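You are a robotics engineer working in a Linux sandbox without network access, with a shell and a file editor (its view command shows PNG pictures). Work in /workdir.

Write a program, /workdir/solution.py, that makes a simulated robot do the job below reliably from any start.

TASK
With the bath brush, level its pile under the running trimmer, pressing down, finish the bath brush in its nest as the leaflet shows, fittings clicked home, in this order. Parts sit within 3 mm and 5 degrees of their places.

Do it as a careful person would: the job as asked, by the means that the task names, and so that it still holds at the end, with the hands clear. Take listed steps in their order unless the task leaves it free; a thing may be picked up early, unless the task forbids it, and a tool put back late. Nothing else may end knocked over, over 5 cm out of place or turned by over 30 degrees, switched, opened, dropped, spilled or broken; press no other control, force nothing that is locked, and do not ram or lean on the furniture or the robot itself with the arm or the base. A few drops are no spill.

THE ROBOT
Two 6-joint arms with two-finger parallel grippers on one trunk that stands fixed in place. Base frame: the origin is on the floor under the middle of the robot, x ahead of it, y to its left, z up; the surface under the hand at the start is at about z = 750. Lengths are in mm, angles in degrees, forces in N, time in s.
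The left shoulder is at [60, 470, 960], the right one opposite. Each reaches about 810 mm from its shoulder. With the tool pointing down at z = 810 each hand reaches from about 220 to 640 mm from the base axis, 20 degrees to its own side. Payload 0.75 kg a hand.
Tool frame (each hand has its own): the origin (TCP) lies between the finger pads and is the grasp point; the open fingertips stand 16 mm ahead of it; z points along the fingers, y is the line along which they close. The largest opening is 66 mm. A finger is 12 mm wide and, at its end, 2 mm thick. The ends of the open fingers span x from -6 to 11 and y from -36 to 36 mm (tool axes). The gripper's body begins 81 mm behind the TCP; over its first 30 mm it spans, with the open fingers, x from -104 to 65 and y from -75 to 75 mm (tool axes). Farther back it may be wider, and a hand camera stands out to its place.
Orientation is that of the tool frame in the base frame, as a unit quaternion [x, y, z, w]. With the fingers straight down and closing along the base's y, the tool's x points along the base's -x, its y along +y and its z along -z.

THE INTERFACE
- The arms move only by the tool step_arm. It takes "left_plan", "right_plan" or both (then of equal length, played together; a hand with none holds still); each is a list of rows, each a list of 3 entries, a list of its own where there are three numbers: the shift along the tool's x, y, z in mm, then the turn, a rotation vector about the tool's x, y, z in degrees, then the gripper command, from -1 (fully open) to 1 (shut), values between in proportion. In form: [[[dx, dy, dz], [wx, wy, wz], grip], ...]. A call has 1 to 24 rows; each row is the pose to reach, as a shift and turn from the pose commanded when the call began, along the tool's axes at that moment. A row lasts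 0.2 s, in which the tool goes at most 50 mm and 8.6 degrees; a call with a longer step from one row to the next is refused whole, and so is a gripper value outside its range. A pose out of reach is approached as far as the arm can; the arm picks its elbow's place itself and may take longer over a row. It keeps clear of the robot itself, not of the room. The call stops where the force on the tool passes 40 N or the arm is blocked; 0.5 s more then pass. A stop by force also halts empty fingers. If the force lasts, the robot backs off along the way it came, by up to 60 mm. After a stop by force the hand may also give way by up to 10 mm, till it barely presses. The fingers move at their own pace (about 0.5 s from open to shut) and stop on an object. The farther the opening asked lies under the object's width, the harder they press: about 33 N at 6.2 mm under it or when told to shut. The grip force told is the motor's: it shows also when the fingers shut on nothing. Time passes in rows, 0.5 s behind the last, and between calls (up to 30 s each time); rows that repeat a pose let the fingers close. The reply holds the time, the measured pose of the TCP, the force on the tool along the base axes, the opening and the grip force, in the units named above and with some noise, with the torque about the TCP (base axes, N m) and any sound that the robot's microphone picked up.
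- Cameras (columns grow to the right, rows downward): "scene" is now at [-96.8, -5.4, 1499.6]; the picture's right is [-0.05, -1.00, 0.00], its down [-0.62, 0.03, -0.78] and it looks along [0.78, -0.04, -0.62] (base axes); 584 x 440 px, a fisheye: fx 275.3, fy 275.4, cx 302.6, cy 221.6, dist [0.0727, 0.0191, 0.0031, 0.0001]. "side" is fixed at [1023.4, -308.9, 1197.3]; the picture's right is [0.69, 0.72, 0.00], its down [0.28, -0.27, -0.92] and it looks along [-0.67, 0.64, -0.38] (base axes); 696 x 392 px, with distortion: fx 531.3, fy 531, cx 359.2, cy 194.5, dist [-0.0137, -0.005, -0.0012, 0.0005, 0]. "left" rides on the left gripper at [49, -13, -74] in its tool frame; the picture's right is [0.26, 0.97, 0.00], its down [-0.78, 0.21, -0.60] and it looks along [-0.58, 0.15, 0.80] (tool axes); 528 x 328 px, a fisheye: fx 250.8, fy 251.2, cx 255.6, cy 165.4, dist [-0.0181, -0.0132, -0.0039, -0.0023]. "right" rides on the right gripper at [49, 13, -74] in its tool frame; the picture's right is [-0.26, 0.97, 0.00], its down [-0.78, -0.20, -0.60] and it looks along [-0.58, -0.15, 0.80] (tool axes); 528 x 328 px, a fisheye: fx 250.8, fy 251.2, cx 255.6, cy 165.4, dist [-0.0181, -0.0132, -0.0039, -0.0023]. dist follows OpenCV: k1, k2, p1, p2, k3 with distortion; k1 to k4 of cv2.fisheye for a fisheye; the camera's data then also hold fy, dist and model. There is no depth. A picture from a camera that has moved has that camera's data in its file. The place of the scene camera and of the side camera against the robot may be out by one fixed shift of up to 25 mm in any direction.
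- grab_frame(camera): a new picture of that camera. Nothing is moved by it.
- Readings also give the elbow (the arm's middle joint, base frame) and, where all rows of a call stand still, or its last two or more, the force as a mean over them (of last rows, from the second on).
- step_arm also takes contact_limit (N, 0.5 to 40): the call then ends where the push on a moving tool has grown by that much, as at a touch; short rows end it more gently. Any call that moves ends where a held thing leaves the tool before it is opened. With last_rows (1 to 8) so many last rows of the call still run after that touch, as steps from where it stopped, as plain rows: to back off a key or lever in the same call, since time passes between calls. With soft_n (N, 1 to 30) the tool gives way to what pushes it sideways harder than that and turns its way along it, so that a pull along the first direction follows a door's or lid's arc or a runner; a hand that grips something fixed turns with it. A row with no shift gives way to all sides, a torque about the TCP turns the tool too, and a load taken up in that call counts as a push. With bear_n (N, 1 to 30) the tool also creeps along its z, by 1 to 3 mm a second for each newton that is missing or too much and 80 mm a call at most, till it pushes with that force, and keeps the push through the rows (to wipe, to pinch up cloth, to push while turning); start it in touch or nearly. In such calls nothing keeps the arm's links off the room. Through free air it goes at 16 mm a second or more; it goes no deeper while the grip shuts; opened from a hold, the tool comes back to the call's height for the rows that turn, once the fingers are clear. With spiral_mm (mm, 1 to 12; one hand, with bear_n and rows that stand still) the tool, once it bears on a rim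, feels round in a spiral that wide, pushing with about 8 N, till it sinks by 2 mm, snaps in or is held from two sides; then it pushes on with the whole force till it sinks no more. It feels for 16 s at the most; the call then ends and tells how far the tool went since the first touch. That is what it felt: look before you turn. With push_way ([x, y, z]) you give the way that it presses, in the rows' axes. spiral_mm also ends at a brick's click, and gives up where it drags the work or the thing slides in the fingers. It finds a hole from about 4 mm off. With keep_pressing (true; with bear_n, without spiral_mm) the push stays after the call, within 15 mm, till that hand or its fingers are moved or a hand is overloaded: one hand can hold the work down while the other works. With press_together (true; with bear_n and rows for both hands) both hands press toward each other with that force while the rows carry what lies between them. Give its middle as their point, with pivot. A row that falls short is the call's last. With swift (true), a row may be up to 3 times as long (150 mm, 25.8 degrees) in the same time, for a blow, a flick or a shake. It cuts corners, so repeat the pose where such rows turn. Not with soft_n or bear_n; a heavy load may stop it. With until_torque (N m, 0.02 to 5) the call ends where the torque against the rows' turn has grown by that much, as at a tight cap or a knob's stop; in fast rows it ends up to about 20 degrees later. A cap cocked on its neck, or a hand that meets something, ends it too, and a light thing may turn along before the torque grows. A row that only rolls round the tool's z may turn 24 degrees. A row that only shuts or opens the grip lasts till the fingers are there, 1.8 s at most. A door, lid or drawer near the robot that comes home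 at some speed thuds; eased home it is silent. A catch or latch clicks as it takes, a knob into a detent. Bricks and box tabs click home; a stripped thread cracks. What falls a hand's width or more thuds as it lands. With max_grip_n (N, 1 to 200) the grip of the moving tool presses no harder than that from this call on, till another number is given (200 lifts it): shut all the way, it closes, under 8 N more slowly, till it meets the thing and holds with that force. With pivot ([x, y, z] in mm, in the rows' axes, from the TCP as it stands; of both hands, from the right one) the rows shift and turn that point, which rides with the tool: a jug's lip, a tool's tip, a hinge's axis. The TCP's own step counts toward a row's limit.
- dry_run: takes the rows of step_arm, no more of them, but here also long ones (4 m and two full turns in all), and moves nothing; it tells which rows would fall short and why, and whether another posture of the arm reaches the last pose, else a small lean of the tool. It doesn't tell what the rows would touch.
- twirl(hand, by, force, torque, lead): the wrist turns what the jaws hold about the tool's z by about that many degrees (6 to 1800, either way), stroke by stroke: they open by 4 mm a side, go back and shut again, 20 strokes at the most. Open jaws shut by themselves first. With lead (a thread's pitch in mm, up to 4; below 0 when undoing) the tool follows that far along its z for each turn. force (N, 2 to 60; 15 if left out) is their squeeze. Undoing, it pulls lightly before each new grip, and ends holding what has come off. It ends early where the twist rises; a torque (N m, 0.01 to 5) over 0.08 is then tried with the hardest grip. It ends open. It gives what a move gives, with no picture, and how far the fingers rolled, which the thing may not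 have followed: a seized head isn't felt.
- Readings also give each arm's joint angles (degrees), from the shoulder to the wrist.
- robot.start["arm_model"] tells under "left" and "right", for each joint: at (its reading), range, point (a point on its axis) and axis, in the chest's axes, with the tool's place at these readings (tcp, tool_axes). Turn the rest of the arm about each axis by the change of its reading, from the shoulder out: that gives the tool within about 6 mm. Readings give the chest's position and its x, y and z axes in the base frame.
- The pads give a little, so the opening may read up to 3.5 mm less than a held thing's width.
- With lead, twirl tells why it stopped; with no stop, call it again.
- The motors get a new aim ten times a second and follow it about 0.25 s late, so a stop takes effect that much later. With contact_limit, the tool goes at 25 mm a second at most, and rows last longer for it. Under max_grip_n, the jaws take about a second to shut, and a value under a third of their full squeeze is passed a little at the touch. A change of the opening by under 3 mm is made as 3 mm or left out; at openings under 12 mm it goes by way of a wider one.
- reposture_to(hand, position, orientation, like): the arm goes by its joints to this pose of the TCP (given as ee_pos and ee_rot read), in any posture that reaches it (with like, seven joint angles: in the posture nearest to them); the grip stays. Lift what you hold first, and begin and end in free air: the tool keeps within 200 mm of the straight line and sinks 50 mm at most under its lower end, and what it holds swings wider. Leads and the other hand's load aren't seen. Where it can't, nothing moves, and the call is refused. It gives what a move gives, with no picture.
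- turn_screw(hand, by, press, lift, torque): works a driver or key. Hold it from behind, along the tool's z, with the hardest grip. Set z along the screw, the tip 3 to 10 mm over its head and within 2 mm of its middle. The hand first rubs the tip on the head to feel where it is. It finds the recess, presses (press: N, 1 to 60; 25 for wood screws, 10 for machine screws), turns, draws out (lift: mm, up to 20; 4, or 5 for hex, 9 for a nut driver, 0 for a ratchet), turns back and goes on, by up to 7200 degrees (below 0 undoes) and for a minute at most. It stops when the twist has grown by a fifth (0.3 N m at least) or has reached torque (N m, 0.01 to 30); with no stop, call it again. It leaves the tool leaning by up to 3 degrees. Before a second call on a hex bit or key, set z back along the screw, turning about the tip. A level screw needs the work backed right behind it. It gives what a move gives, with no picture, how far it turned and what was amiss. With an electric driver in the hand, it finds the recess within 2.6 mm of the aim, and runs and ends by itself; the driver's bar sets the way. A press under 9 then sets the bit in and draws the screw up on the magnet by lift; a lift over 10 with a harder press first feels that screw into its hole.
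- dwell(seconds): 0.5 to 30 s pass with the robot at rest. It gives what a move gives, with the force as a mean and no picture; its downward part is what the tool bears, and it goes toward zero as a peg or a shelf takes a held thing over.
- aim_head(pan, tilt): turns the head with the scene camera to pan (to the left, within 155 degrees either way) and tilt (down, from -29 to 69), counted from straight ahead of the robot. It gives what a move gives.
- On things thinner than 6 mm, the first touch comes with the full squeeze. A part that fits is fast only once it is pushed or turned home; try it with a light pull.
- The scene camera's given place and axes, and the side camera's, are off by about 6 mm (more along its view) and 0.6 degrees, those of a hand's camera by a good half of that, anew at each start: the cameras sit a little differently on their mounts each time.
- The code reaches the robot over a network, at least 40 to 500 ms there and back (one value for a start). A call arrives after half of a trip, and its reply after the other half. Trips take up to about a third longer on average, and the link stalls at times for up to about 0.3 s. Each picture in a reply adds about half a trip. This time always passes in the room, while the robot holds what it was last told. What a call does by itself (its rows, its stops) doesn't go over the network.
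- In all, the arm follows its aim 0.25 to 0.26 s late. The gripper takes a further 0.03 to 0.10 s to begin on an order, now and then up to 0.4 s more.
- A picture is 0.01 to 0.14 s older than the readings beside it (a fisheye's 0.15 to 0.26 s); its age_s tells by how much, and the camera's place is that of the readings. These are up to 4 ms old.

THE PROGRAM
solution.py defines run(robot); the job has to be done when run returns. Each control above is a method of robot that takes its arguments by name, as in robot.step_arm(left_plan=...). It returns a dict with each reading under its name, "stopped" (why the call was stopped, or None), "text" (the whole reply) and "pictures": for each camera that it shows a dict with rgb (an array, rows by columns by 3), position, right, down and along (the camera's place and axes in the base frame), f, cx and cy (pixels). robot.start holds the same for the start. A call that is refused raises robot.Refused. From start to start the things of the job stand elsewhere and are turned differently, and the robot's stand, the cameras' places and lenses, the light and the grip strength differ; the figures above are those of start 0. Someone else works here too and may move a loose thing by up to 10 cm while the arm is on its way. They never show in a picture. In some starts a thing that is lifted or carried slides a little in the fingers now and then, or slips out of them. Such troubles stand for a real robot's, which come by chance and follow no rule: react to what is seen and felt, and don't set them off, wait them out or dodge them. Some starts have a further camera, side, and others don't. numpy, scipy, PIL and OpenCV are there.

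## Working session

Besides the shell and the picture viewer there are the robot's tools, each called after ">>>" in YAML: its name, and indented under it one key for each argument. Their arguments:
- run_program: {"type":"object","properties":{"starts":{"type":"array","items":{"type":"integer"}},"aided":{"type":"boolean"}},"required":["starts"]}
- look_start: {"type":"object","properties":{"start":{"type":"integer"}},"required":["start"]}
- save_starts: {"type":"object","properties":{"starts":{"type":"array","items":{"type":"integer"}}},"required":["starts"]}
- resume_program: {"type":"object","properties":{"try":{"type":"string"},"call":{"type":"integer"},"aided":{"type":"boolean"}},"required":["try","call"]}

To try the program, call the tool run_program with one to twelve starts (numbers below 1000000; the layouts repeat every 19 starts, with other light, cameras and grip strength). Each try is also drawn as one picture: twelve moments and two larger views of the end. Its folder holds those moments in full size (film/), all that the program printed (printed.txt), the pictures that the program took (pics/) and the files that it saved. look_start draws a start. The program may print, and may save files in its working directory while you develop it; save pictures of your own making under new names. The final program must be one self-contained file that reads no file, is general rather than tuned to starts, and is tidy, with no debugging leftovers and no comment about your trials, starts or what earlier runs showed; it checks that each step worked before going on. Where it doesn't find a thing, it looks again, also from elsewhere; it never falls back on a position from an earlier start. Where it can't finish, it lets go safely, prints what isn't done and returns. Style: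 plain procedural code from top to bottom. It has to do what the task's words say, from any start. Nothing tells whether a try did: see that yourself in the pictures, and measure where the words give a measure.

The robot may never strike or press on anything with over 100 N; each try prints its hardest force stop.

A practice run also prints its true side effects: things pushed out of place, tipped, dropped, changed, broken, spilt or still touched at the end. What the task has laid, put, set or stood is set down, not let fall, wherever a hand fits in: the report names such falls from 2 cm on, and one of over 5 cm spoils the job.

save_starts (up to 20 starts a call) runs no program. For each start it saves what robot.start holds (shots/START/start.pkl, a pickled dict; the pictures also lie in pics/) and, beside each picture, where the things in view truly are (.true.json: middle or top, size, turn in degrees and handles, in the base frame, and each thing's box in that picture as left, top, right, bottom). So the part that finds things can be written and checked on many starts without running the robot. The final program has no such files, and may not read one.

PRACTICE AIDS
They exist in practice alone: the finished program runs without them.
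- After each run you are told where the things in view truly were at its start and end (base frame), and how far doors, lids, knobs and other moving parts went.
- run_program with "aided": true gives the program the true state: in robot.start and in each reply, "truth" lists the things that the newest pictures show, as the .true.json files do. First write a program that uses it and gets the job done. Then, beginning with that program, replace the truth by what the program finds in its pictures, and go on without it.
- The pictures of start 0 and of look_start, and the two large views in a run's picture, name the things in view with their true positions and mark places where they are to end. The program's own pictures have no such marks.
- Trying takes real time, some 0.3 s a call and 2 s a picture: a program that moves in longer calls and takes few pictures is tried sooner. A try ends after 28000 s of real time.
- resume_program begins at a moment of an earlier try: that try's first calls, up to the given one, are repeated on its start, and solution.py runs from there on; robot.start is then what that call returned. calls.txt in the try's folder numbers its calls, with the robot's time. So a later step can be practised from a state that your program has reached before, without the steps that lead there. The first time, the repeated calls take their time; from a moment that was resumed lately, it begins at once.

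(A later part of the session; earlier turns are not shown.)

View /workdir/v/a.png

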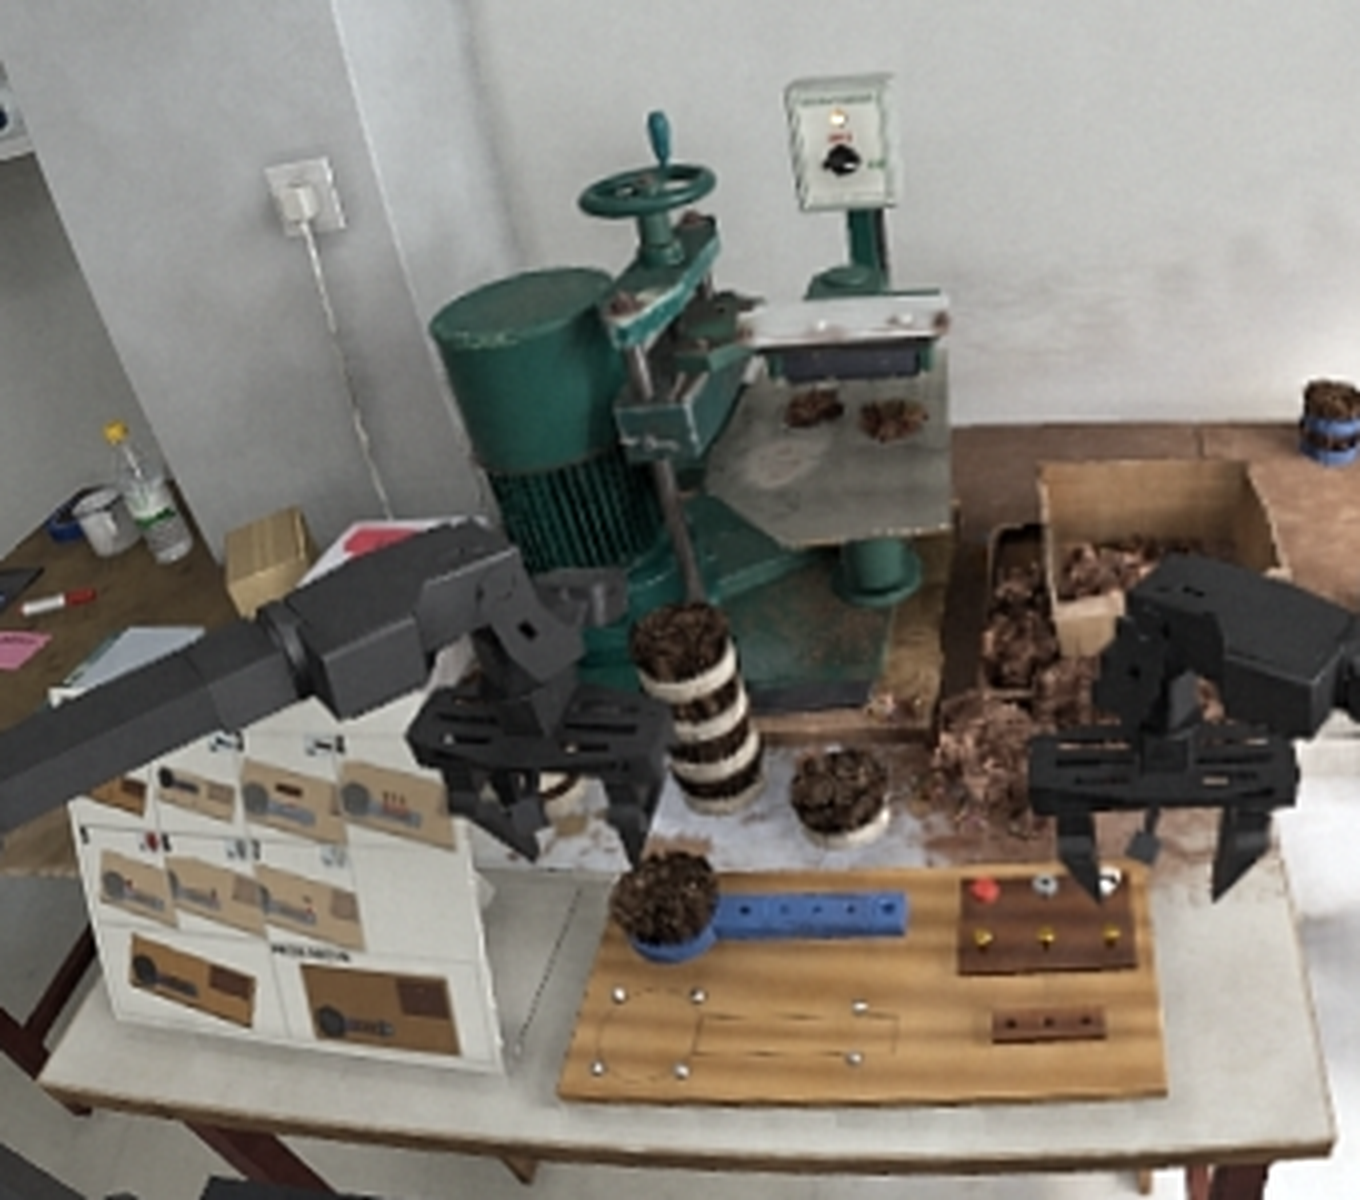

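View /workdir/v/b.png

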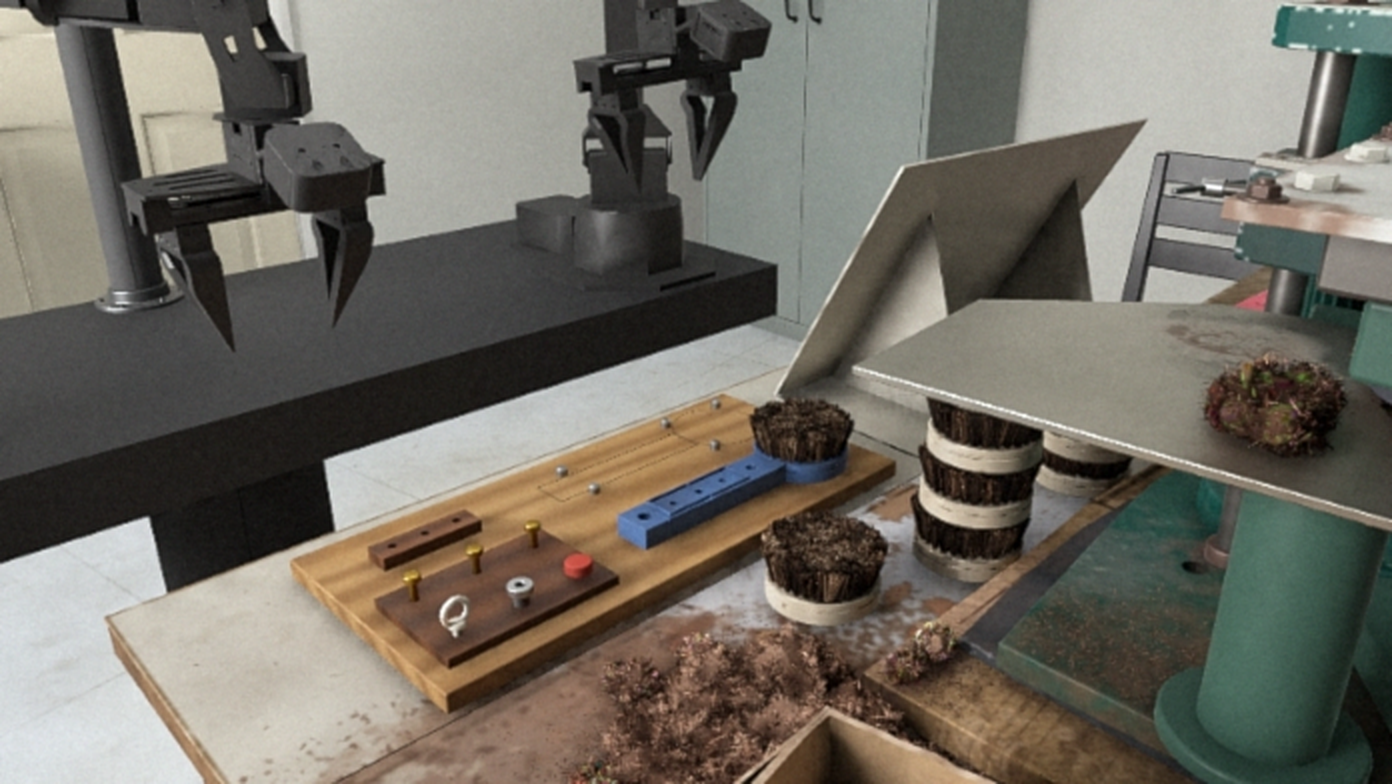

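View /workdir/v/c.png

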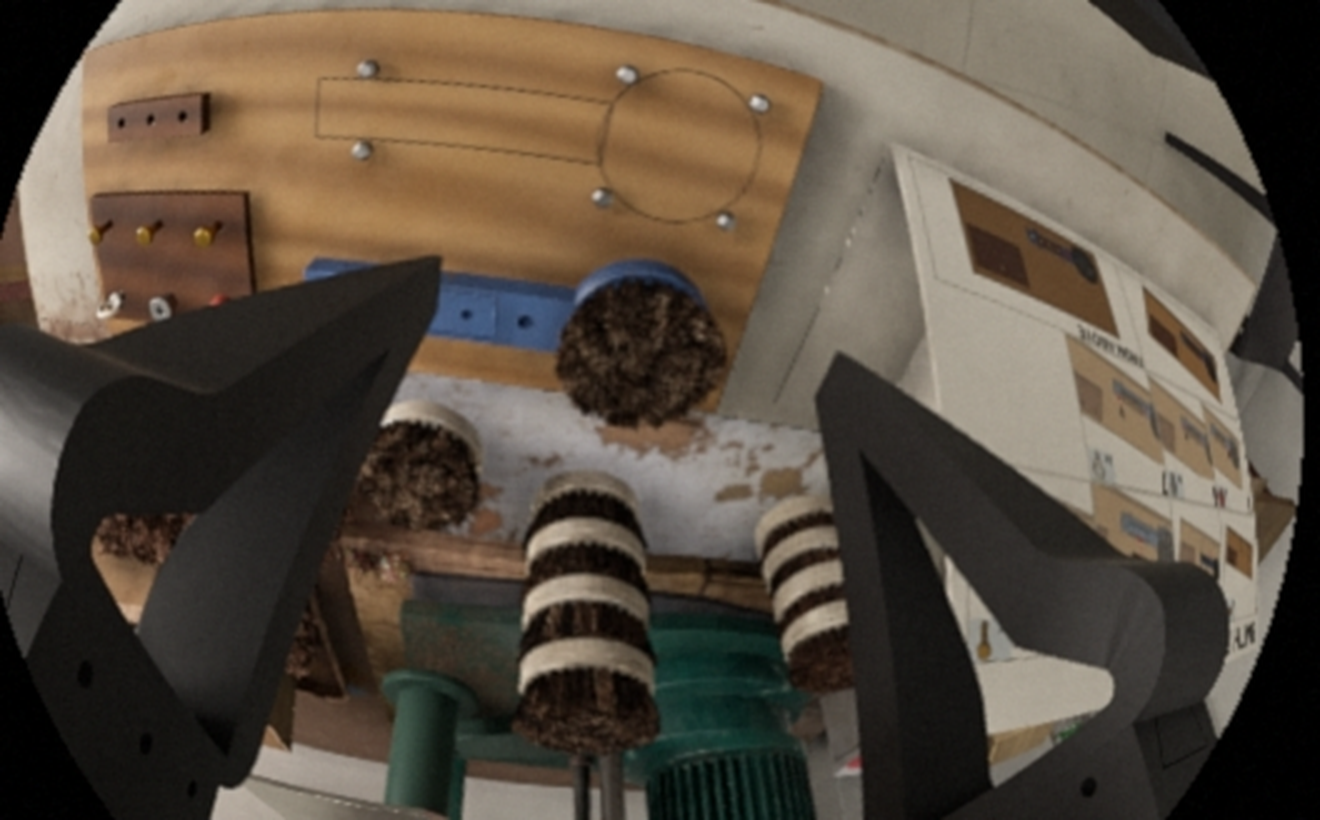

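```bash
cd /workdir && cat > mont.py <<'E'
import sys
from PIL import Image, ImageDraw
# mont.py dst cols scale files...
d=sys.argv[1]; c=int(sys.argv[2]); k=float(sys.argv[3]); fs=sys.argv[4:]
ims=[Image.open(f).convert('RGB') for f in fs]
ims=[i.resize((int(i.width*k),int(i.height*k)),Image.LANCZOS) for i in ims]
w=max(i.width for i in ims); h=max(i.height for i in ims)
M=Image.new('RGB',(w*c,h*((len(ims)+c-1)//c)))
for n,i in enumerate(ims):
    ImageDraw.Draw(i).text((3,3),fs[n][-32:],fill=(255,255,0))
    M.paste(i,(n%c*w,n//c*h))
M.save(d)
E
python3 mont.py v/a.png 3 1 shots/{2,3,5,9,11,14,15,17,18}/pics/000_scene.png; python3 mont.py v/b.png 3 0.8 shots/{1,2,3,5,9,11,14,15,17}/pics/000_side.png; python3 -c "import cv2,scipy,numpy;print(cv2.__version__,scipy.__version__,numpy.__version__)"; python3 -c "import matplotlib"
```

```text
4.12.0 1.16.1 2.3.5Traceback (most recent call last):
  File "<string>", line 1, in <module>
    import matplotlib
ModuleNotFoundError: No module named 'matplotlib'
```

View /workdir/v/a.png

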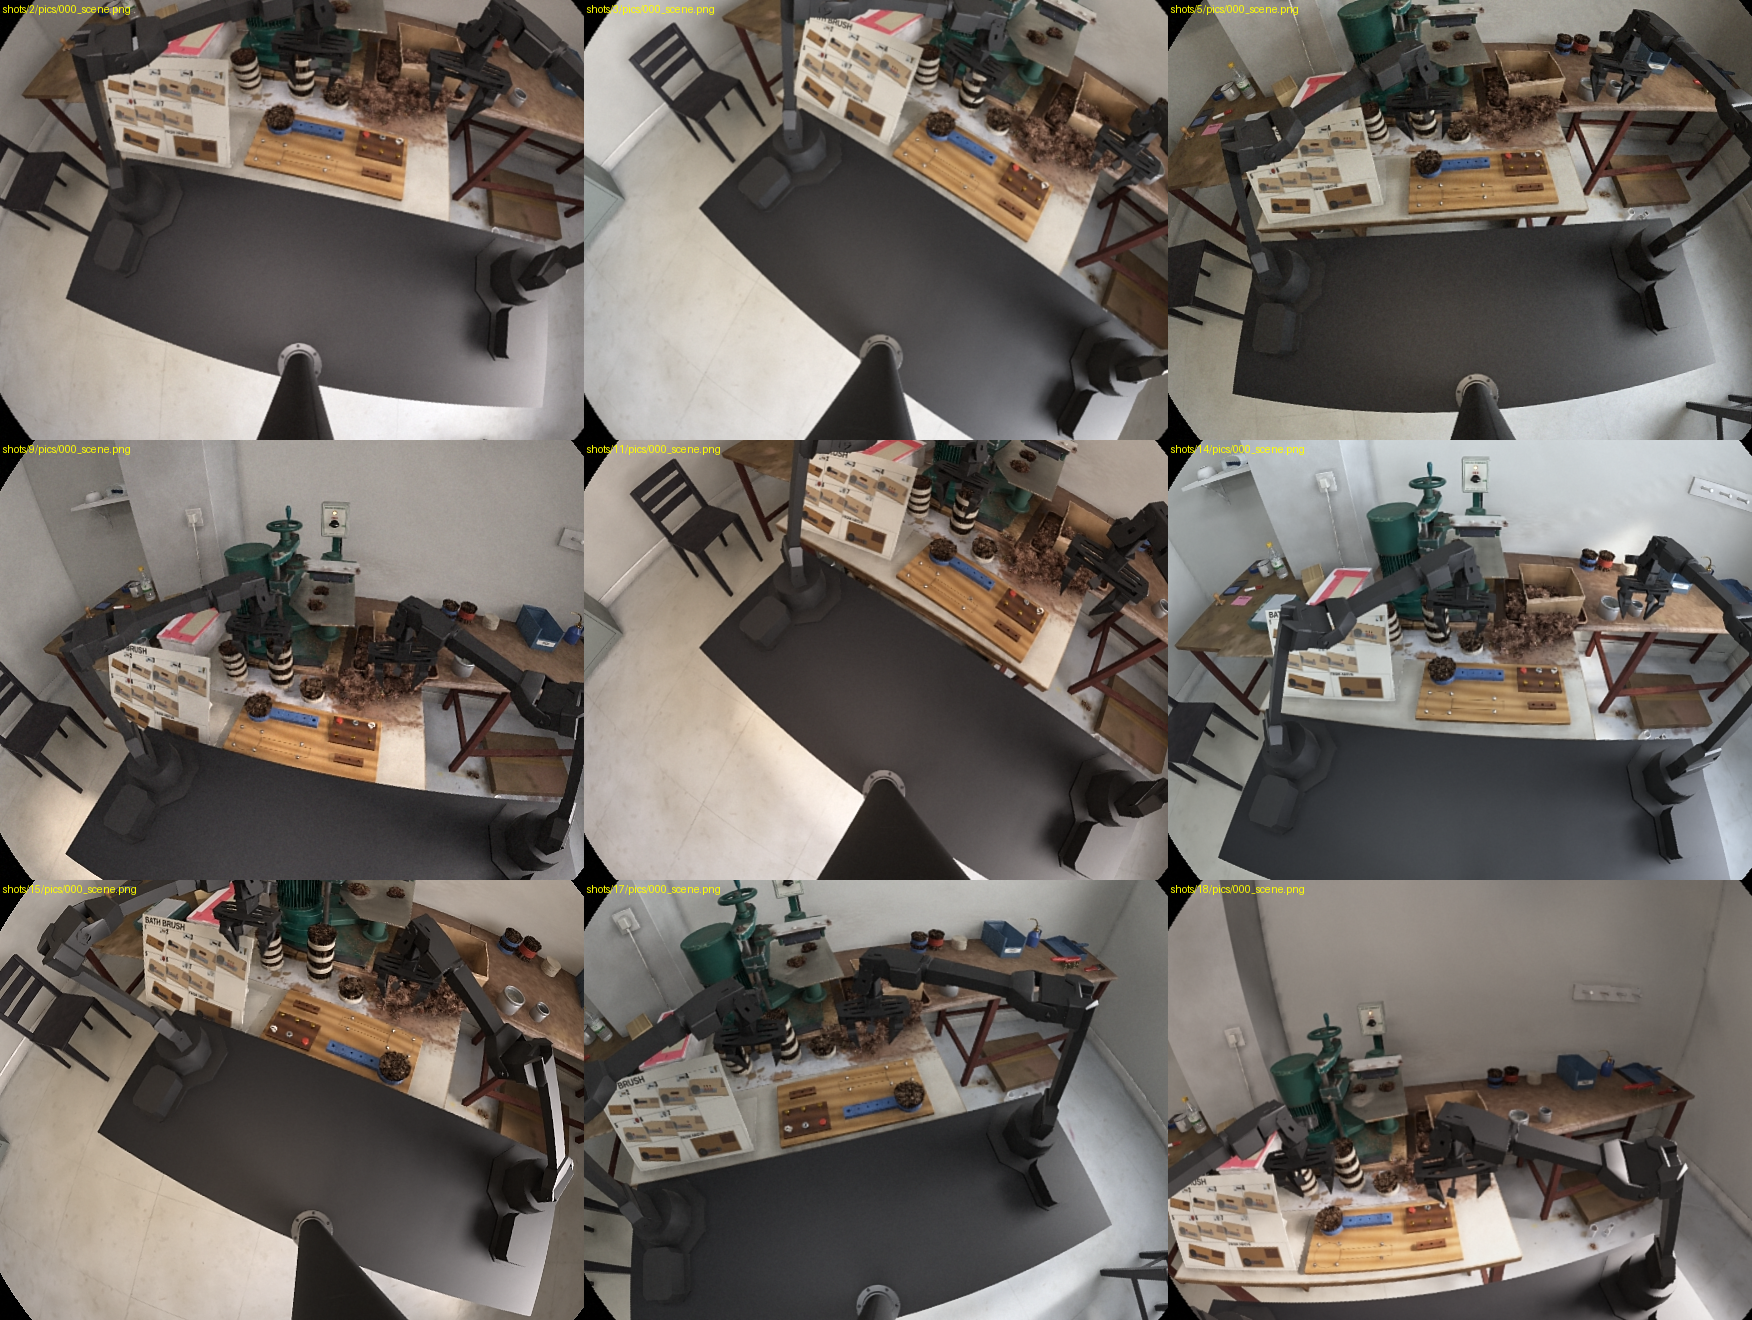

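View /workdir/v/b.png

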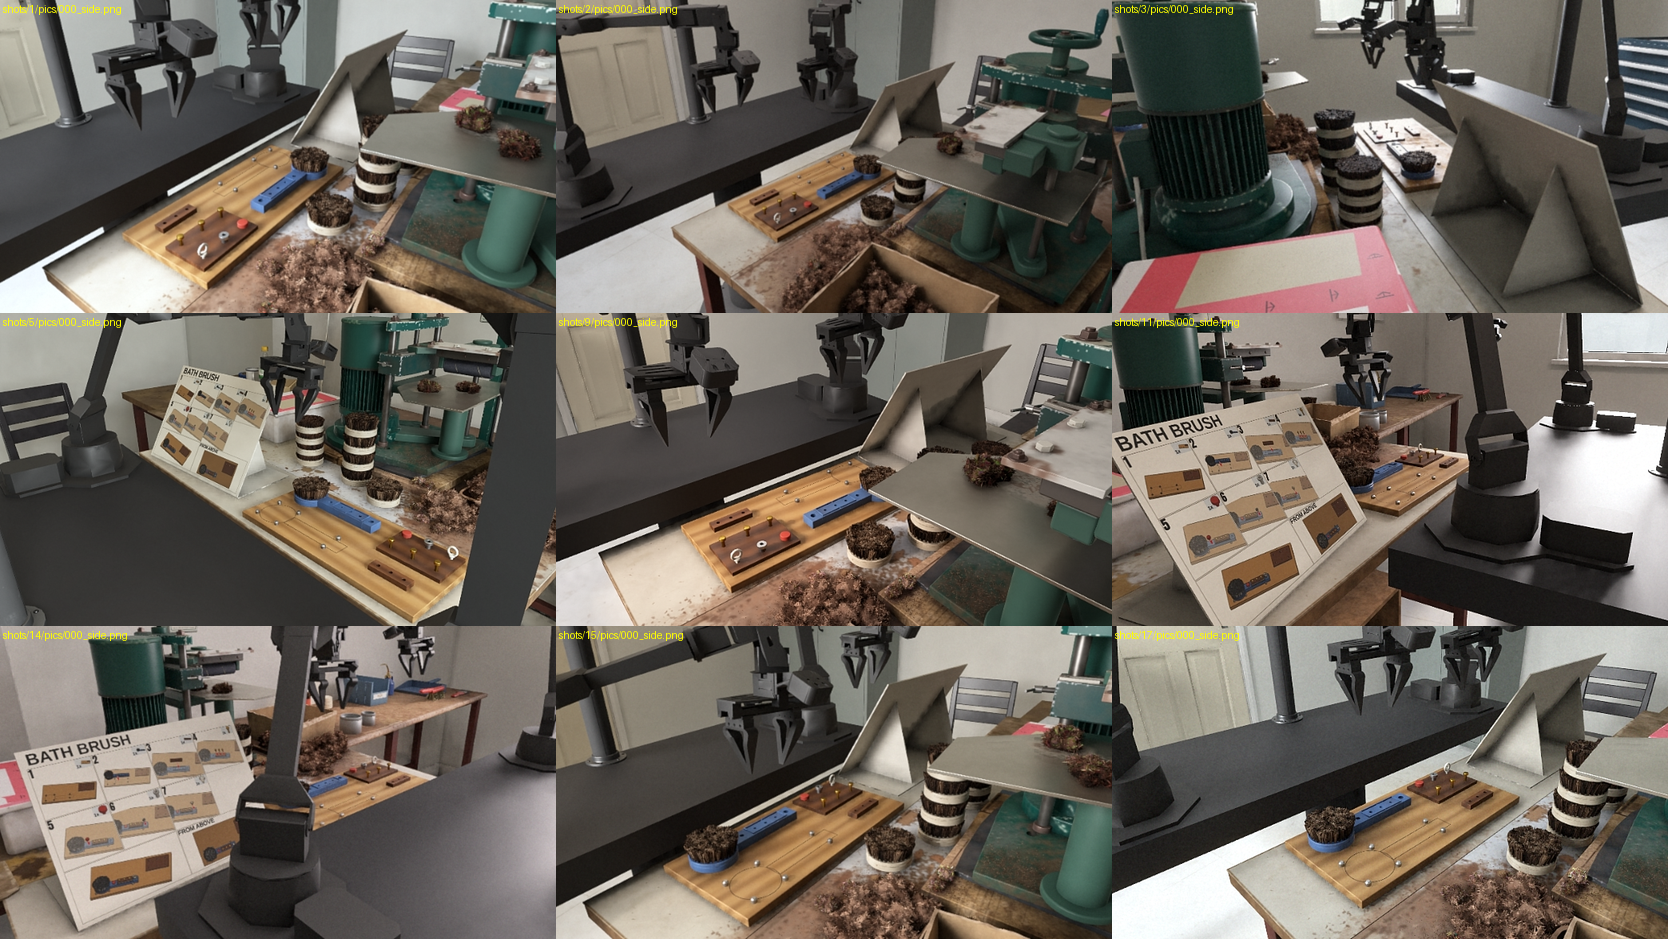

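```bash
cd /workdir && cat > geo.py <<'E'
import numpy as np, cv2, json, pickle
from scipy.spatial.transform import Rotation as Rot
from PIL import Image
np.set_printoptions(precision=2,suppress=True,linewidth=160)
def load(png):
    c=json.load(open(png[:-4]+'.json')); c['rgb']=np.array(Image.open(png).convert('RGB')); return c
def camR(c): return np.array([c['right'],c['down'],c['along']],float).T
def proj_c(c,X):
    X=np.atleast_2d(X); k=c['dist']
    if c['model']=='fisheye':
        r=np.hypot(X[:,0],X[:,1])+1e-9; t=np.arctan2(r,X[:,2]); d=t*(1+k[0]*t**2+k[1]*t**4+k[2]*t**6+k[3]*t**8)
        x,y=X[:,0]*d/r,X[:,1]*d/r
    else:
        a,b=X[:,0]/X[:,2],X[:,1]/X[:,2]; r2=a*a+b*b; s=1+k[0]*r2+k[1]*r2**2+k[4]*r2**3
        x=a*s+2*k[2]*a*b+k[3]*(r2+2*a*a); y=b*s+k[2]*(r2+2*b*b)+2*k[3]*a*b
    return np.c_[c['f']*x+c['cx'],c['fy']*y+c['cy']]
def proj(c,P): return proj_c(c,(np.atleast_2d(P)-np.array(c['position']))@camR(c))
def ray_c(c,uv):
    uv=np.atleast_2d(np.array(uv,float)); k=c['dist']
    x=(uv[:,0]-c['cx'])/c['f']; y=(uv[:,1]-c['cy'])/c['fy']
    if c['model']=='fisheye':
        d=np.hypot(x,y)+1e-9; t=d.copy()
        for _ in range(20): t=d/(1+k[0]*t**2+k[1]*t**4+k[2]*t**6+k[3]*t**8)
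        return np.c_[x/d*np.sin(t),y/d*np.sin(t),np.cos(t)]
    K=np.array([[c['f'],0,c['cx']],[0,c['fy'],c['cy']],[0,0,1]])
    p=cv2.undistortPoints(uv[:,None],K,np.array(k,float))[:,0]
    v=np.c_[p,np.ones(len(p))]; return v/np.linalg.norm(v,axis=1)[:,None]
def ray(c,uv): return ray_c(c,uv)@camR(c).T
def onz(c,uv,z):
    d=ray(c,uv); p=np.array(c['position']); return p+d*((z-p[2])/d[:,2])[:,None]
def tri(obs):
    A=np.zeros((3,3)); b=np.zeros(3)
    for c,uv in obs:
        d=ray(c,uv)[0]; M=np.eye(3)-np.outer(d,d); A+=M; b+=M@np.array(c['position'])
    X=np.linalg.solve(A,b); return X,[float(np.round(np.linalg.norm(proj(c,X)[0]-uv),1)) for c,uv in obs]
E
python3 - <<'E'
from geo import *
c=load('shots/0/pics/000_scene.png'); s=load('shots/0/pics/000_side.png')
f=lambda x,y:(20+x/4,60+y/4)
print('leaflet foot',onz(c,[f(110,1020),f(505,1073)],750))
print('top right',tri([(c,f(440,680)),(s,(451,83))]))
print('table corner FR',tri([(c,f(950,528)),(s,(427,184))]))
print('table corner FL',tri([(c,f(783,545)),(s,(490,150))]))
print('plate FR',tri([(c,f(950,332)),(s,(612,100))]))
print('wad',tri([(c,f(893,418)),(s,(637,202))]))
E
```

```text
leaflet foot [[339.16 918.72 750.  ]
 [323.68 475.75 750.  ]]
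top right (array([ 464.91,  457.53, 1030.61]), [3.9, 6.7])
table corner FR (array([699.75, 105.77, 997.49]), [1.7, 5.6])
table corner FL (array([681.49, 249.13, 998.71]), [1.5, 4.2])
plate FR (array([ 866.72,  113.47, 1110.31]), [0.8, 4.0])
wad (array([ 882.52,  177.99, 1012.89]), [1.6, 7.2])
```

```bash
cd /workdir && python3 mont.py v/b.png 3 0.8 shots/{4,6,7,8,10,12,13,16,18}/pics/000_side.png
cat > lib0.py <<'E'
import numpy as np
from scipy.spatial.transform import Rotation as Rot
np.set_printoptions(precision=1,suppress=True,linewidth=160)
S={}
def pose(h):
    r=S['r']; return np.array(r[h+'_ee_pos'],float),Rot.from_quat(r[h+'_ee_rot']).as_matrix()
def Rt(yaw=0,tilt=0,roll=0):
    return (Rot.from_euler('z',yaw,degrees=True)*Rot.from_euler('y',180-tilt,degrees=True)*Rot.from_euler('z',roll,degrees=True)).as_matrix()
def show(h,tag=''):
    r=S['r']; p,R=pose(h); cp,cR=S['cmd'][h]
    print(tag,h,'t',r['clock'],'p',p,'p-cmd',p-cp,'rot-cmd',np.degrees(Rot.from_matrix(R@cR.T).as_rotvec()),'F',r[h+'_ft_force'],'w',r[h+'_width'],'q',r[h+'_joint angles'],r['stopped'] or '')
def init(robot):
    S['robot']=robot; S['r']=robot.start; S['cmd']={h:pose(h) for h in('left','right')}; S['g']={'left':-1,'right':-1}
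def go(h,p,R=None,g=None,v=40,w=8,**kw):
    p=np.array(p,float)
    if R is None: R=S['cmd'][h][1]
    if g is not None: S['g'][h]=g
    while True:
        p0,R0=S['cmd'][h]; d=R0.T@(p-p0); rv=np.degrees(Rot.from_matrix(R0.T@R).as_rotvec())
        n=max(1,int(np.ceil(max(np.linalg.norm(d)/v,np.linalg.norm(rv)/w)))); m=min(n,24)
        rows=[[list(d*i/n),list(rv*i/n),S['g'][h]] for i in range(1,m+1)]
        S['r']=S['robot'].step_arm(**{h+'_plan':rows},**kw)
        S['cmd'][h]=(p0+R0@d*m/n,R0@Rot.from_rotvec(np.radians(rv*m/n)).as_matrix())
        show(h)
        if S['r']['stopped']:
            print(S['r']['text']); S['cmd'][h]=pose(h); return False
        if m==n: return True
E
cat lib0.py > solution.py; cat >> solution.py <<'E'
def run(robot):
    init(robot)
    print([a for a in dir(robot) if not a.startswith('_')])
    go('left',[300,400,1080],Rt(0,20))
    print(S['r']['text']); print({k:v for k,v in S['r'].items() if k not in('pictures','text')}, list(S['r']['pictures']))
    go('left',[290,560,1060],Rt(0,27))
    for y,z in [(560,990),(700,990),(820,990)]:
        go('left',[300,y,z],Rt(-8,35)); r=robot.grab_frame(camera='left')
    print({k:v for k,v in r.items() if k not in('pictures',)})
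    for y,z in [(820,930),(700,930),(560,930)]:
        go('left',[290,y,z],Rt(-8,27)); robot.grab_frame(camera='left')
    go('left',[290,560,1100],Rt(0,27))
    go('left',[450,350,1150],Rt(-20,40))
    go('right',[346,-300,1000],Rt(0,0))
    robot.grab_frame(camera='left')
    go('left',[620,250,1100],Rt(-20,45)); robot.grab_frame(camera='left')
    go('left',[620,200,1050],Rt(-15,55)); r=robot.grab_frame(camera='left')
    print(r.get('truth'))
    go('left',[600,60,1060],Rt(0,55)); robot.grab_frame(camera='left')
    robot.grab_frame(camera='side')
    robot.grab_frame(camera='scene')
    print(robot.dry_run(left_plan=[[[0,0,300],[0,0,0],-1]]))
    print(robot.dwell(seconds=1)['text'])
E
```

```text
(no output)
```

View /workdir/v/b.png

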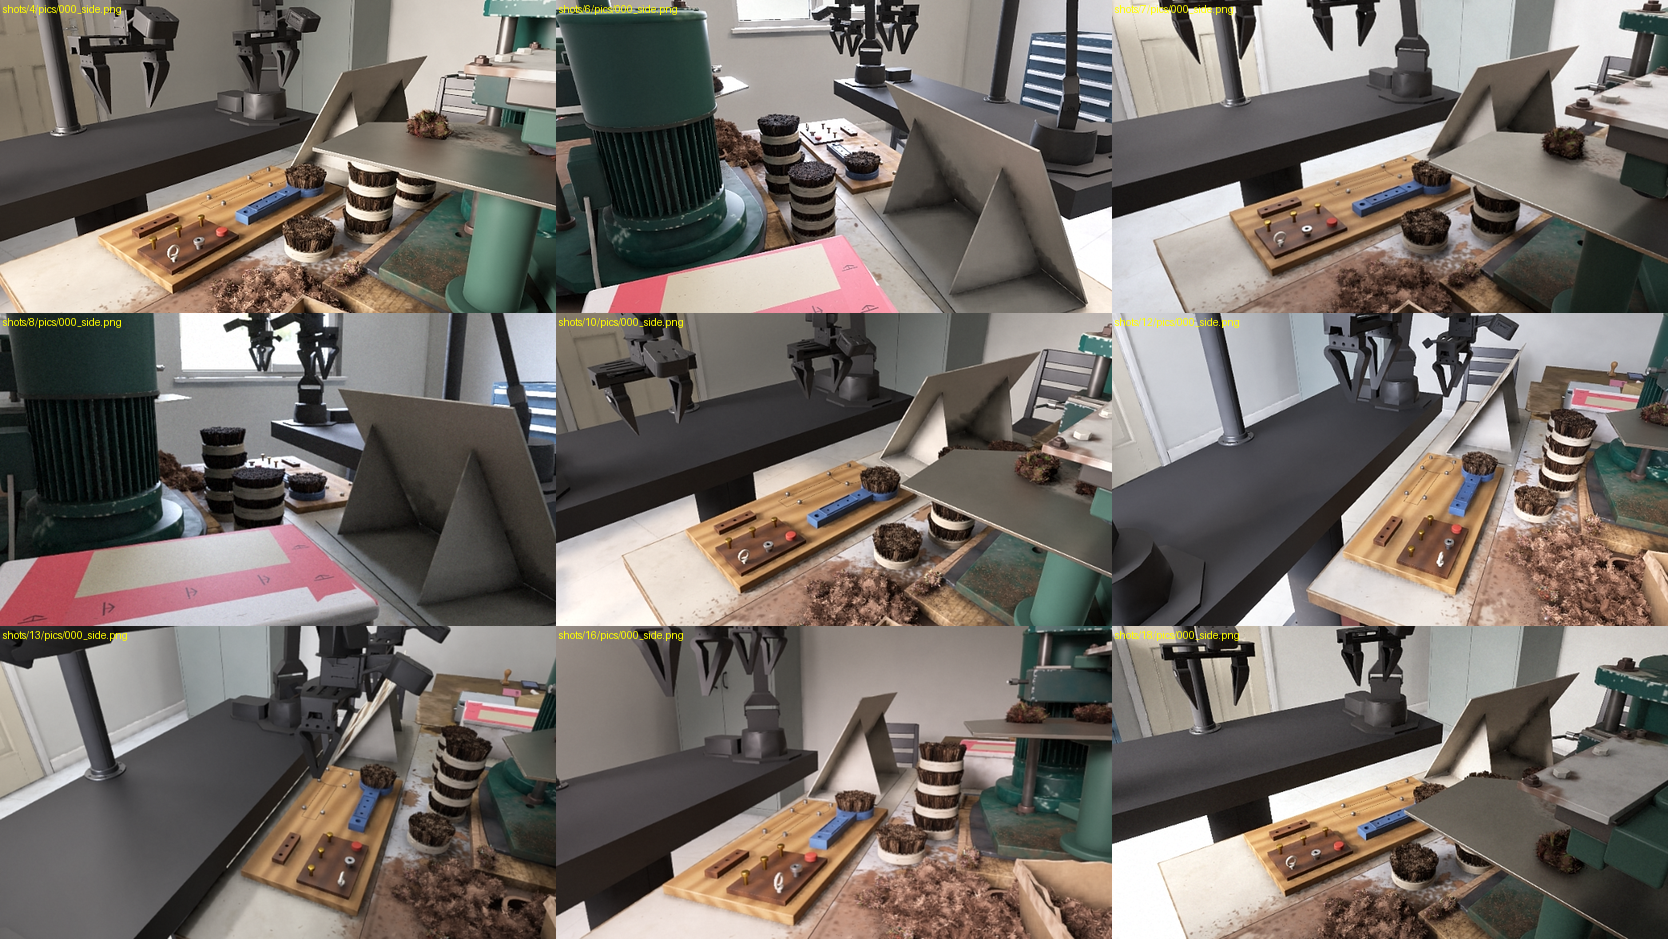

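>>> run_program:
  starts: [0]
  aided: true

```text
start 0: the program ran to its end; ended at 24 s after 28 calls; force stops 0; side effects: none; picture: runs/003_start0/film.png
truly, at the start (base frame, mm): bath brush middle [465.0, 252.0, 789.0], turned -89.0 degrees; work board middle [414.0, 163.0, 762.0], turned -89.0 degrees; wooden grip middle [362.0, 18.0, 771.0], turned -89.0 degrees; brass rivet middle [431.0, 69.0, 780.0], turned -89.0 degrees; brass rivet middle [432.0, 19.0, 780.0], turned -89.0 degrees; brass rivet middle [432.0, -31.0, 780.0], turned -89.0 degrees; red thumb pad middle [486.0, 70.0, 776.0], turned -89.0 degrees; steel eyelet middle [487.0, 20.0, 777.0], turned -89.0 degrees; white hanging loop middle [487.0, -31.0, 784.0], turned -89.0 degrees; rough brush middle [646.0, 331.0, 911.0], turned 60.0 degrees; fibre wad middle [583.0, 38.0, 754.0]; rough brush middle [644.0, 330.0, 865.0], turned 10.0 degrees; fibre wad middle [593.0, 87.0, 754.0]; matted fibre clump middle [631.0, 11.0, 757.0], turned -90.0 degrees; rough brush middle [642.0, 329.0, 819.0], turned -40.0 degrees; fibre wad middle [643.0, -36.0, 756.0]
truly, at the end (base frame, mm): bath brush middle [465.0, 252.0, 789.0], turned -89.0 degrees; work board middle [414.0, 163.0, 762.0], turned -89.0 degrees; wooden grip middle [362.0, 18.0, 771.0], turned -89.0 degrees; brass rivet middle [431.0, 69.0, 780.0], turned -89.0 degrees; brass rivet middle [432.0, 19.0, 780.0], turned -89.0 degrees; brass rivet middle [432.0, -31.0, 780.0], turned -89.0 degrees; red thumb pad middle [486.0, 70.0, 776.0], turned -89.0 degrees; steel eyelet middle [487.0, 20.0, 777.0], turned -89.0 degrees; white hanging loop middle [487.0, -31.0, 784.0], turned -89.0 degrees; matted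 fibre clump middle [630.0, 67.0, 761.0], turned -90.0 degrees; matted fibre clump middle [651.0, 59.0, 763.0], turned -90.0 degrees; fibre wad middle [583.0, 38.0, 754.0]; matted fibre clump middle [631.0, 11.0, 757.0], turned -90.0 degrees; fibre wad middle [593.0, 87.0, 754.0]; matted fibre clump middle [664.0, 104.0, 767.0], turned -90.0 degrees; matted fibre clump middle [670.0, 30.0, 760.0], turned -90.0 degrees
truly, parts that move: clamp screw turns from 0 (shut) to 180 (open) degrees: 180 at the start, 180 to 180 on the way, 180 at the end; sanding drum turns from 0 (shut) to 360 (open) degrees: 76379.9 at the start, 76379.9 to 76696.8 on the way, 76696.8 at the end
, 'tilt': 0, 'foot_top_z': [766.0, 794.0]}, {'name': 'brass rivet', 'centre': [432.0, -31.0, 780.0], 'size': [12.0, 12.0, 28.0], 'yaw': -89.0, 'tilt': 0, 'foot_top_z': [766.0, 794.0]}, {'name': 'red thumb pad', 'centre': [486.0, 70.0, 776.0], 'size': [20.0, 20.0, 20.0], 'yaw': -89.0, 'tilt': 0, 'foot_top_z': [766.0, 786.0]}, {'name': 'steel eyelet', 'centre': [487.0, 20.0, 777.0], 'size': [18.0, 18.0, 23.0], 'yaw': -89.0, 'tilt': 0, 'foot_top_z': [766.0, 789.0]}, {'name': 'white hanging loop', 'centre': [487.0, -31.0, 784.0], 'size': [23.0, 12.0, 36.0], 'yaw': -89.0, 'tilt': 0, 'foot_top_z': [766.0, 802.0]}, {'name': 'matted fibre clump', 'centre': [630.0, 67.0, 761.0], 'size': [56.0, 34.0, 23.0], 'yaw': -90.0, 'tilt': 0, 'foot_top_z': [750.0, 773.0]}, {'name': 'matted fibre clump', 'centre': [651.0, 59.0, 763.0], 'size': [48.0, 35.0, 25.0], 'yaw': -90.0, 'tilt': 0, 'foot_top_z': [750.0, 775.0]}, {'name': 'fibre wad', 'centre': [583.0, 38.0, 754.0], 'corners': [[602.0, 40.0, 753.0], [574.0, 53.0, 753.0], [564.0, 36.0, 754.0], [591.0, 23.0, 754.0]], 'top_z': 761.0}, {'name': 'matted fibre clump', 'centre':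 [631.0, 11.0, 757.0], 'size': [54.0, 36.0, 15.0], 'yaw': -90.0, 'tilt': 0, 'foot_top_z': [750.0, 765.0]}, {'name': 'fibre wad', 'centre': [593.0, 87.0, 754.0], 'corners': [[601.0, 99.0, 754.0], [584.0, 101.0, 752.0], [582.0, 79.0, 755.0], [606.0, 80.0, 754.0]], 'top_z': 760.0}, {'name': 'matted fibre clump', 'centre': [664.0, 104.0, 767.0], 'size': [53.0, 56.0, 34.0], 'yaw': -90.0, 'tilt': 0, 'foot_top_z': [750.0, 784.0]}, {'name': 'matted fibre clump', 'centre': [670.0, 30.0, 760.0], 'size': [34.0, 59.0, 19.0], 'yaw': -90.0, 'tilt': 0, 'foot_top_z': [750.0, 769.0]}], 'pictures': {}}
clock: 24.4
left_ee_pos: [600.6, 58.8, 1056.8]
left_ee_rot: [0.0, 0.889, 0.001, 0.458]
left_ft_force: [-11.9, 12.4, -4.3]
left_mean force: [-11.54, 13.13, -4.13]
left_moment: [-0.21, 0.03, -0.04]
left_width: 66.1
left_finger_force: 0.1
left_joint angles: [47.4, 48.8, 0.0, 29.7, -41.5, 65.1, 52.8]
left_elbow: [239.1, 274.9, 1113.0]
right_ee_pos: [346.7, -300.3, 998.5]
right_ee_rot: [0.002, 1.0, 0.003, -0.005]
right_ft_force: [4.7, 4.4, 0.8]
right_mean force: [5.57, 3.59, 0.46]
right_moment: [-0.01, -0.06, -0.07]
right_width: 66.1
right_finger_force: 0.0
right_joint angles: [30.2, -3.5, 0.0, 106.0, 0.7, 77.9, 30.2]
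right_elbow: [96.0, -448.9, 1262.9]
chest position: [-0.1, -0.2, 960.1]
chest axes: [[1.0, 0.0, 0.0], [0.0, 1.0, 0.0], [0.0, 0.0, 1.0]]
head pan, tilt: [-2.8, 38.4]
```

```bash
cd /workdir && ls runs/003_start0 runs/003_start0/pics runs/003_start0/film | tr '\n' ' '; cut -c1-260 runs/003_start0/printed.txt | grep -v "^left_\|^right_\|^chest\|^head" | head -40
```

```text
runs/003_start0: calls.txt film film.png pics printed.txt solution.py  runs/003_start0/film: 00_0s.png 01_6s.png 02_6s.png 03_11s.png 04_11s.png 05_17s.png 06_17s.png 07_22s.png 08_22s.png 09_23s.png 10_23s.png 11_24s.png  runs/003_start0/pics: 000_left.json 000_left.png 000_right.json 000_right.png 000_scene.json 000_scene.png 000_side.json 000_side.png 004_left.json 004_left.png 007_left.json 007_left.png 009_left.json 009_left.png 011_left.json 011_left.png 013_left.json 013_left.png 016_left.json 016_left.png 021_left.json 021_left.png 023_left.json 023_left.png 025_left.json 025_left.png 027_left.json 027_left.png 029_side.json 029_side.png 030_scene.json 030_scene.png ['Refused', 'start']
 left t 1.4 p [ 299.7  395.6 1080.9] p-cmd [-0.3 -4.4  0.9] rot-cmd [-0.6  0.1 -0.1] F [2.5, -2.5, 3.7] w 66.1 q [22.8, -32.9, 0.0, 118.2, -7.2, 76.2, 23.3] 
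clock: 1.4
left joints allow a turn about the tool's z of: [190.0, -150.0]
{'stopped': None, 'clock': 1.4, 'left_ee_pos': [299.7, 395.6, 1080.9], 'left_ee_rot': [0.0, 0.985, -0.005, 0.173], 'left_ft_force': [2.5, -2.5, 3.7], 'left_moment': [-0.09, 0.12, 0.1], 'left_width': 66.1, 'left_finger_force': 0.0, 'left_joint angles': [22.8, -
 left t 3.1 p [ 287.1  558.4 1059.9] p-cmd [-2.9 -1.6 -0.1] rot-cmd [-0.7 -0.3 -0.2] F [2.0, -1.0, 4.2] w 66.1 q [-33.8, -37.8, 0.0, 127.1, 16.6, 68.8, -36.9] 
 left t 4.1 p [301.2 559.2 992.1] p-cmd [ 1.2 -0.8  2.1] rot-cmd [-0.5 -0.3 -0.4] F [0.5, -0.6, 3.6] w 66.1 q [-40.3, -34.5, 0.0, 141.2, 33.2, 53.5, -64.1] 
 left t 5.7 p [296.2 691.3 982.9] p-cmd [-3.8 -8.7 -7.1] rot-cmd [-1.6 -0.1 -0.1] F [-2.0, -5.1, -1.2] w 66.1 q [-63.2, -11.9, 0.0, 125.5, 39.1, 61.5, -88.6] 
 left t 7.1 p [301.8 808.8 981.5] p-cmd [  1.8 -11.2  -8.5] rot-cmd [-2.  -0.5  0.1] F [-1.8, -7.2, -1.2] w 66.1 q [-70.6, 8.1, 0.0, 102.5, 38.4, 68.4, -92.3] 
{'stopped': None, 'text': 'taken', 'taken': '', 'truth': [{'name': 'bath brush', 'centre': [465.0, 252.0, 789.0], 'size': [238.0, 84.0, 46.0], 'yaw': -89.0, 'tilt': 0, 'foot_top_z': [766.0, 812.0]}, {'name': 'work board', 'centre': [414.0, 163.0, 762.0], 'size
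 left t 8.3 p [290.3 817.9 927.1] p-cmd [ 0.3 -2.1 -2.9] rot-cmd [-0.9 -1.1  0.2] F [0.6, 2.2, 3.0] w 66.1 q [-69.3, 12.2, 0.0, 105.1, 32.0, 60.9, -92.4] 
 left t 9.7 p [292.  697.3 924.9] p-cmd [ 2.  -2.7 -5.1] rot-cmd [-1.3 -0.2 -0.3] F [2.1, 5.4, 0.5] w 66.1 q [-59.9, -5.6, 0.0, 128.3, 33.1, 52.5, -87.3] 
 left t 11.3 p [288.7 556.6 928.9] p-cmd [-1.3 -3.4 -1.1] rot-cmd [-0.9 -0.4 -0.1] F [2.8, 3.5, 1.2] w 66.1 q [-36.6, -28.5, 0.0, 147.6, 28.3, 44.8, -62.1] 
 left t 13.2 p [ 286.   559.4 1092. ] p-cmd [-4.  -0.6 -8. ] rot-cmd [-1.4  0.2 -0.2] F [-1.0, 0.2, -4.6] w 66.1 q [-34.6, -36.9, 0.0, 120.2, 16.5, 75.4, -35.7] 
 left t 15.2 p [ 444.3  353.7 1145.4] p-cmd [-5.7  3.7 -4.6] rot-cmd [0.  1.  0.2] F [-5.3, 2.2, -4.4] w 66.1 q [15.2, -15.3, 0.0, 98.6, 3.8, 57.9, -5.4] 
 right t 17.3 p [ 348.2 -299.6  998.8] p-cmd [ 2.2  0.4 -1.2] rot-cmd [ 0.5  0.3 -0.3] F [5.8, 4.1, 1.2] w 66.1 q [30.3, -3.3, 0.0, 105.6, 0.6, 77.8, 30.3] 
 left t 19.3 p [ 617.7  254.7 1097.7] p-cmd [-2.3  4.7 -2.3] rot-cmd [-0.   0.9  0.2] F [-9.7, 5.2, -5.4] w 66.1 q [21.4, 20.2, 0.0, 66.0, -1.2, 49.7, 2.1] 
 left t 20.5 p [ 618.3  198.6 1057.3] p-cmd [-1.7 -1.4  7.3] rot-cmd [-0.3  0.3  0.2] F [1.3, -0.3, 2.5] w 66.1 q [29.7, 21.4, 0.0, 77.3, -24.6, 29.8, 30.7] 
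[{'name': 'bath brush', 'centre': [465.0, 252.0, 789.0], 'size': [238.0, 84.0, 46.0], 'yaw': -89.0, 'tilt': 0, 'foot_top_z': [766.0, 812.0]}, {'name': 'work board', 'centre': [414.0, 163.0, 762.0], 'size': [460.0, 220.0, 24.0], 'yaw': -89.0, 'tilt': 0, 'foot_t
 left t 22.2 p [ 600.5   58.7 1055.8] p-cmd [ 0.5 -1.3 -4.2] rot-cmd [ 0.2  0.6 -0. ] F [-12.6, 13.6, -4.4] w 66.1 q [47.4, 48.6, 0.0, 30.2, -41.5, 64.8, 52.8] 
{'stopped': None, 'text': 'left hand would fall short: row 1 (row 1: the arm is stretched; short by 276.0 mm and 0.0 degrees; no clear posture reaches the last pose from here)', 'left hand would fall short': 'row 1 (row 1: the arm is stretched; short by 276.0 
clock: 24.4
```

```bash
cd /workdir && python3 mont.py v/a.png 2 1.8 runs/003_start0/pics/0{04,07,09,11,13,16}_left.png && python3 -c "
from PIL import Image
Image.open('v/a.png').rotate(180).save('v/a.png')"; python3 mont.py v/b.png 2 1.7 runs/003_start0/pics/0{21,23,25,27}_left.png && python3 -c "
from PIL import Image
Image.open('v/b.png').rotate(180).save('v/b.png')"
```

```text
(no output)
```

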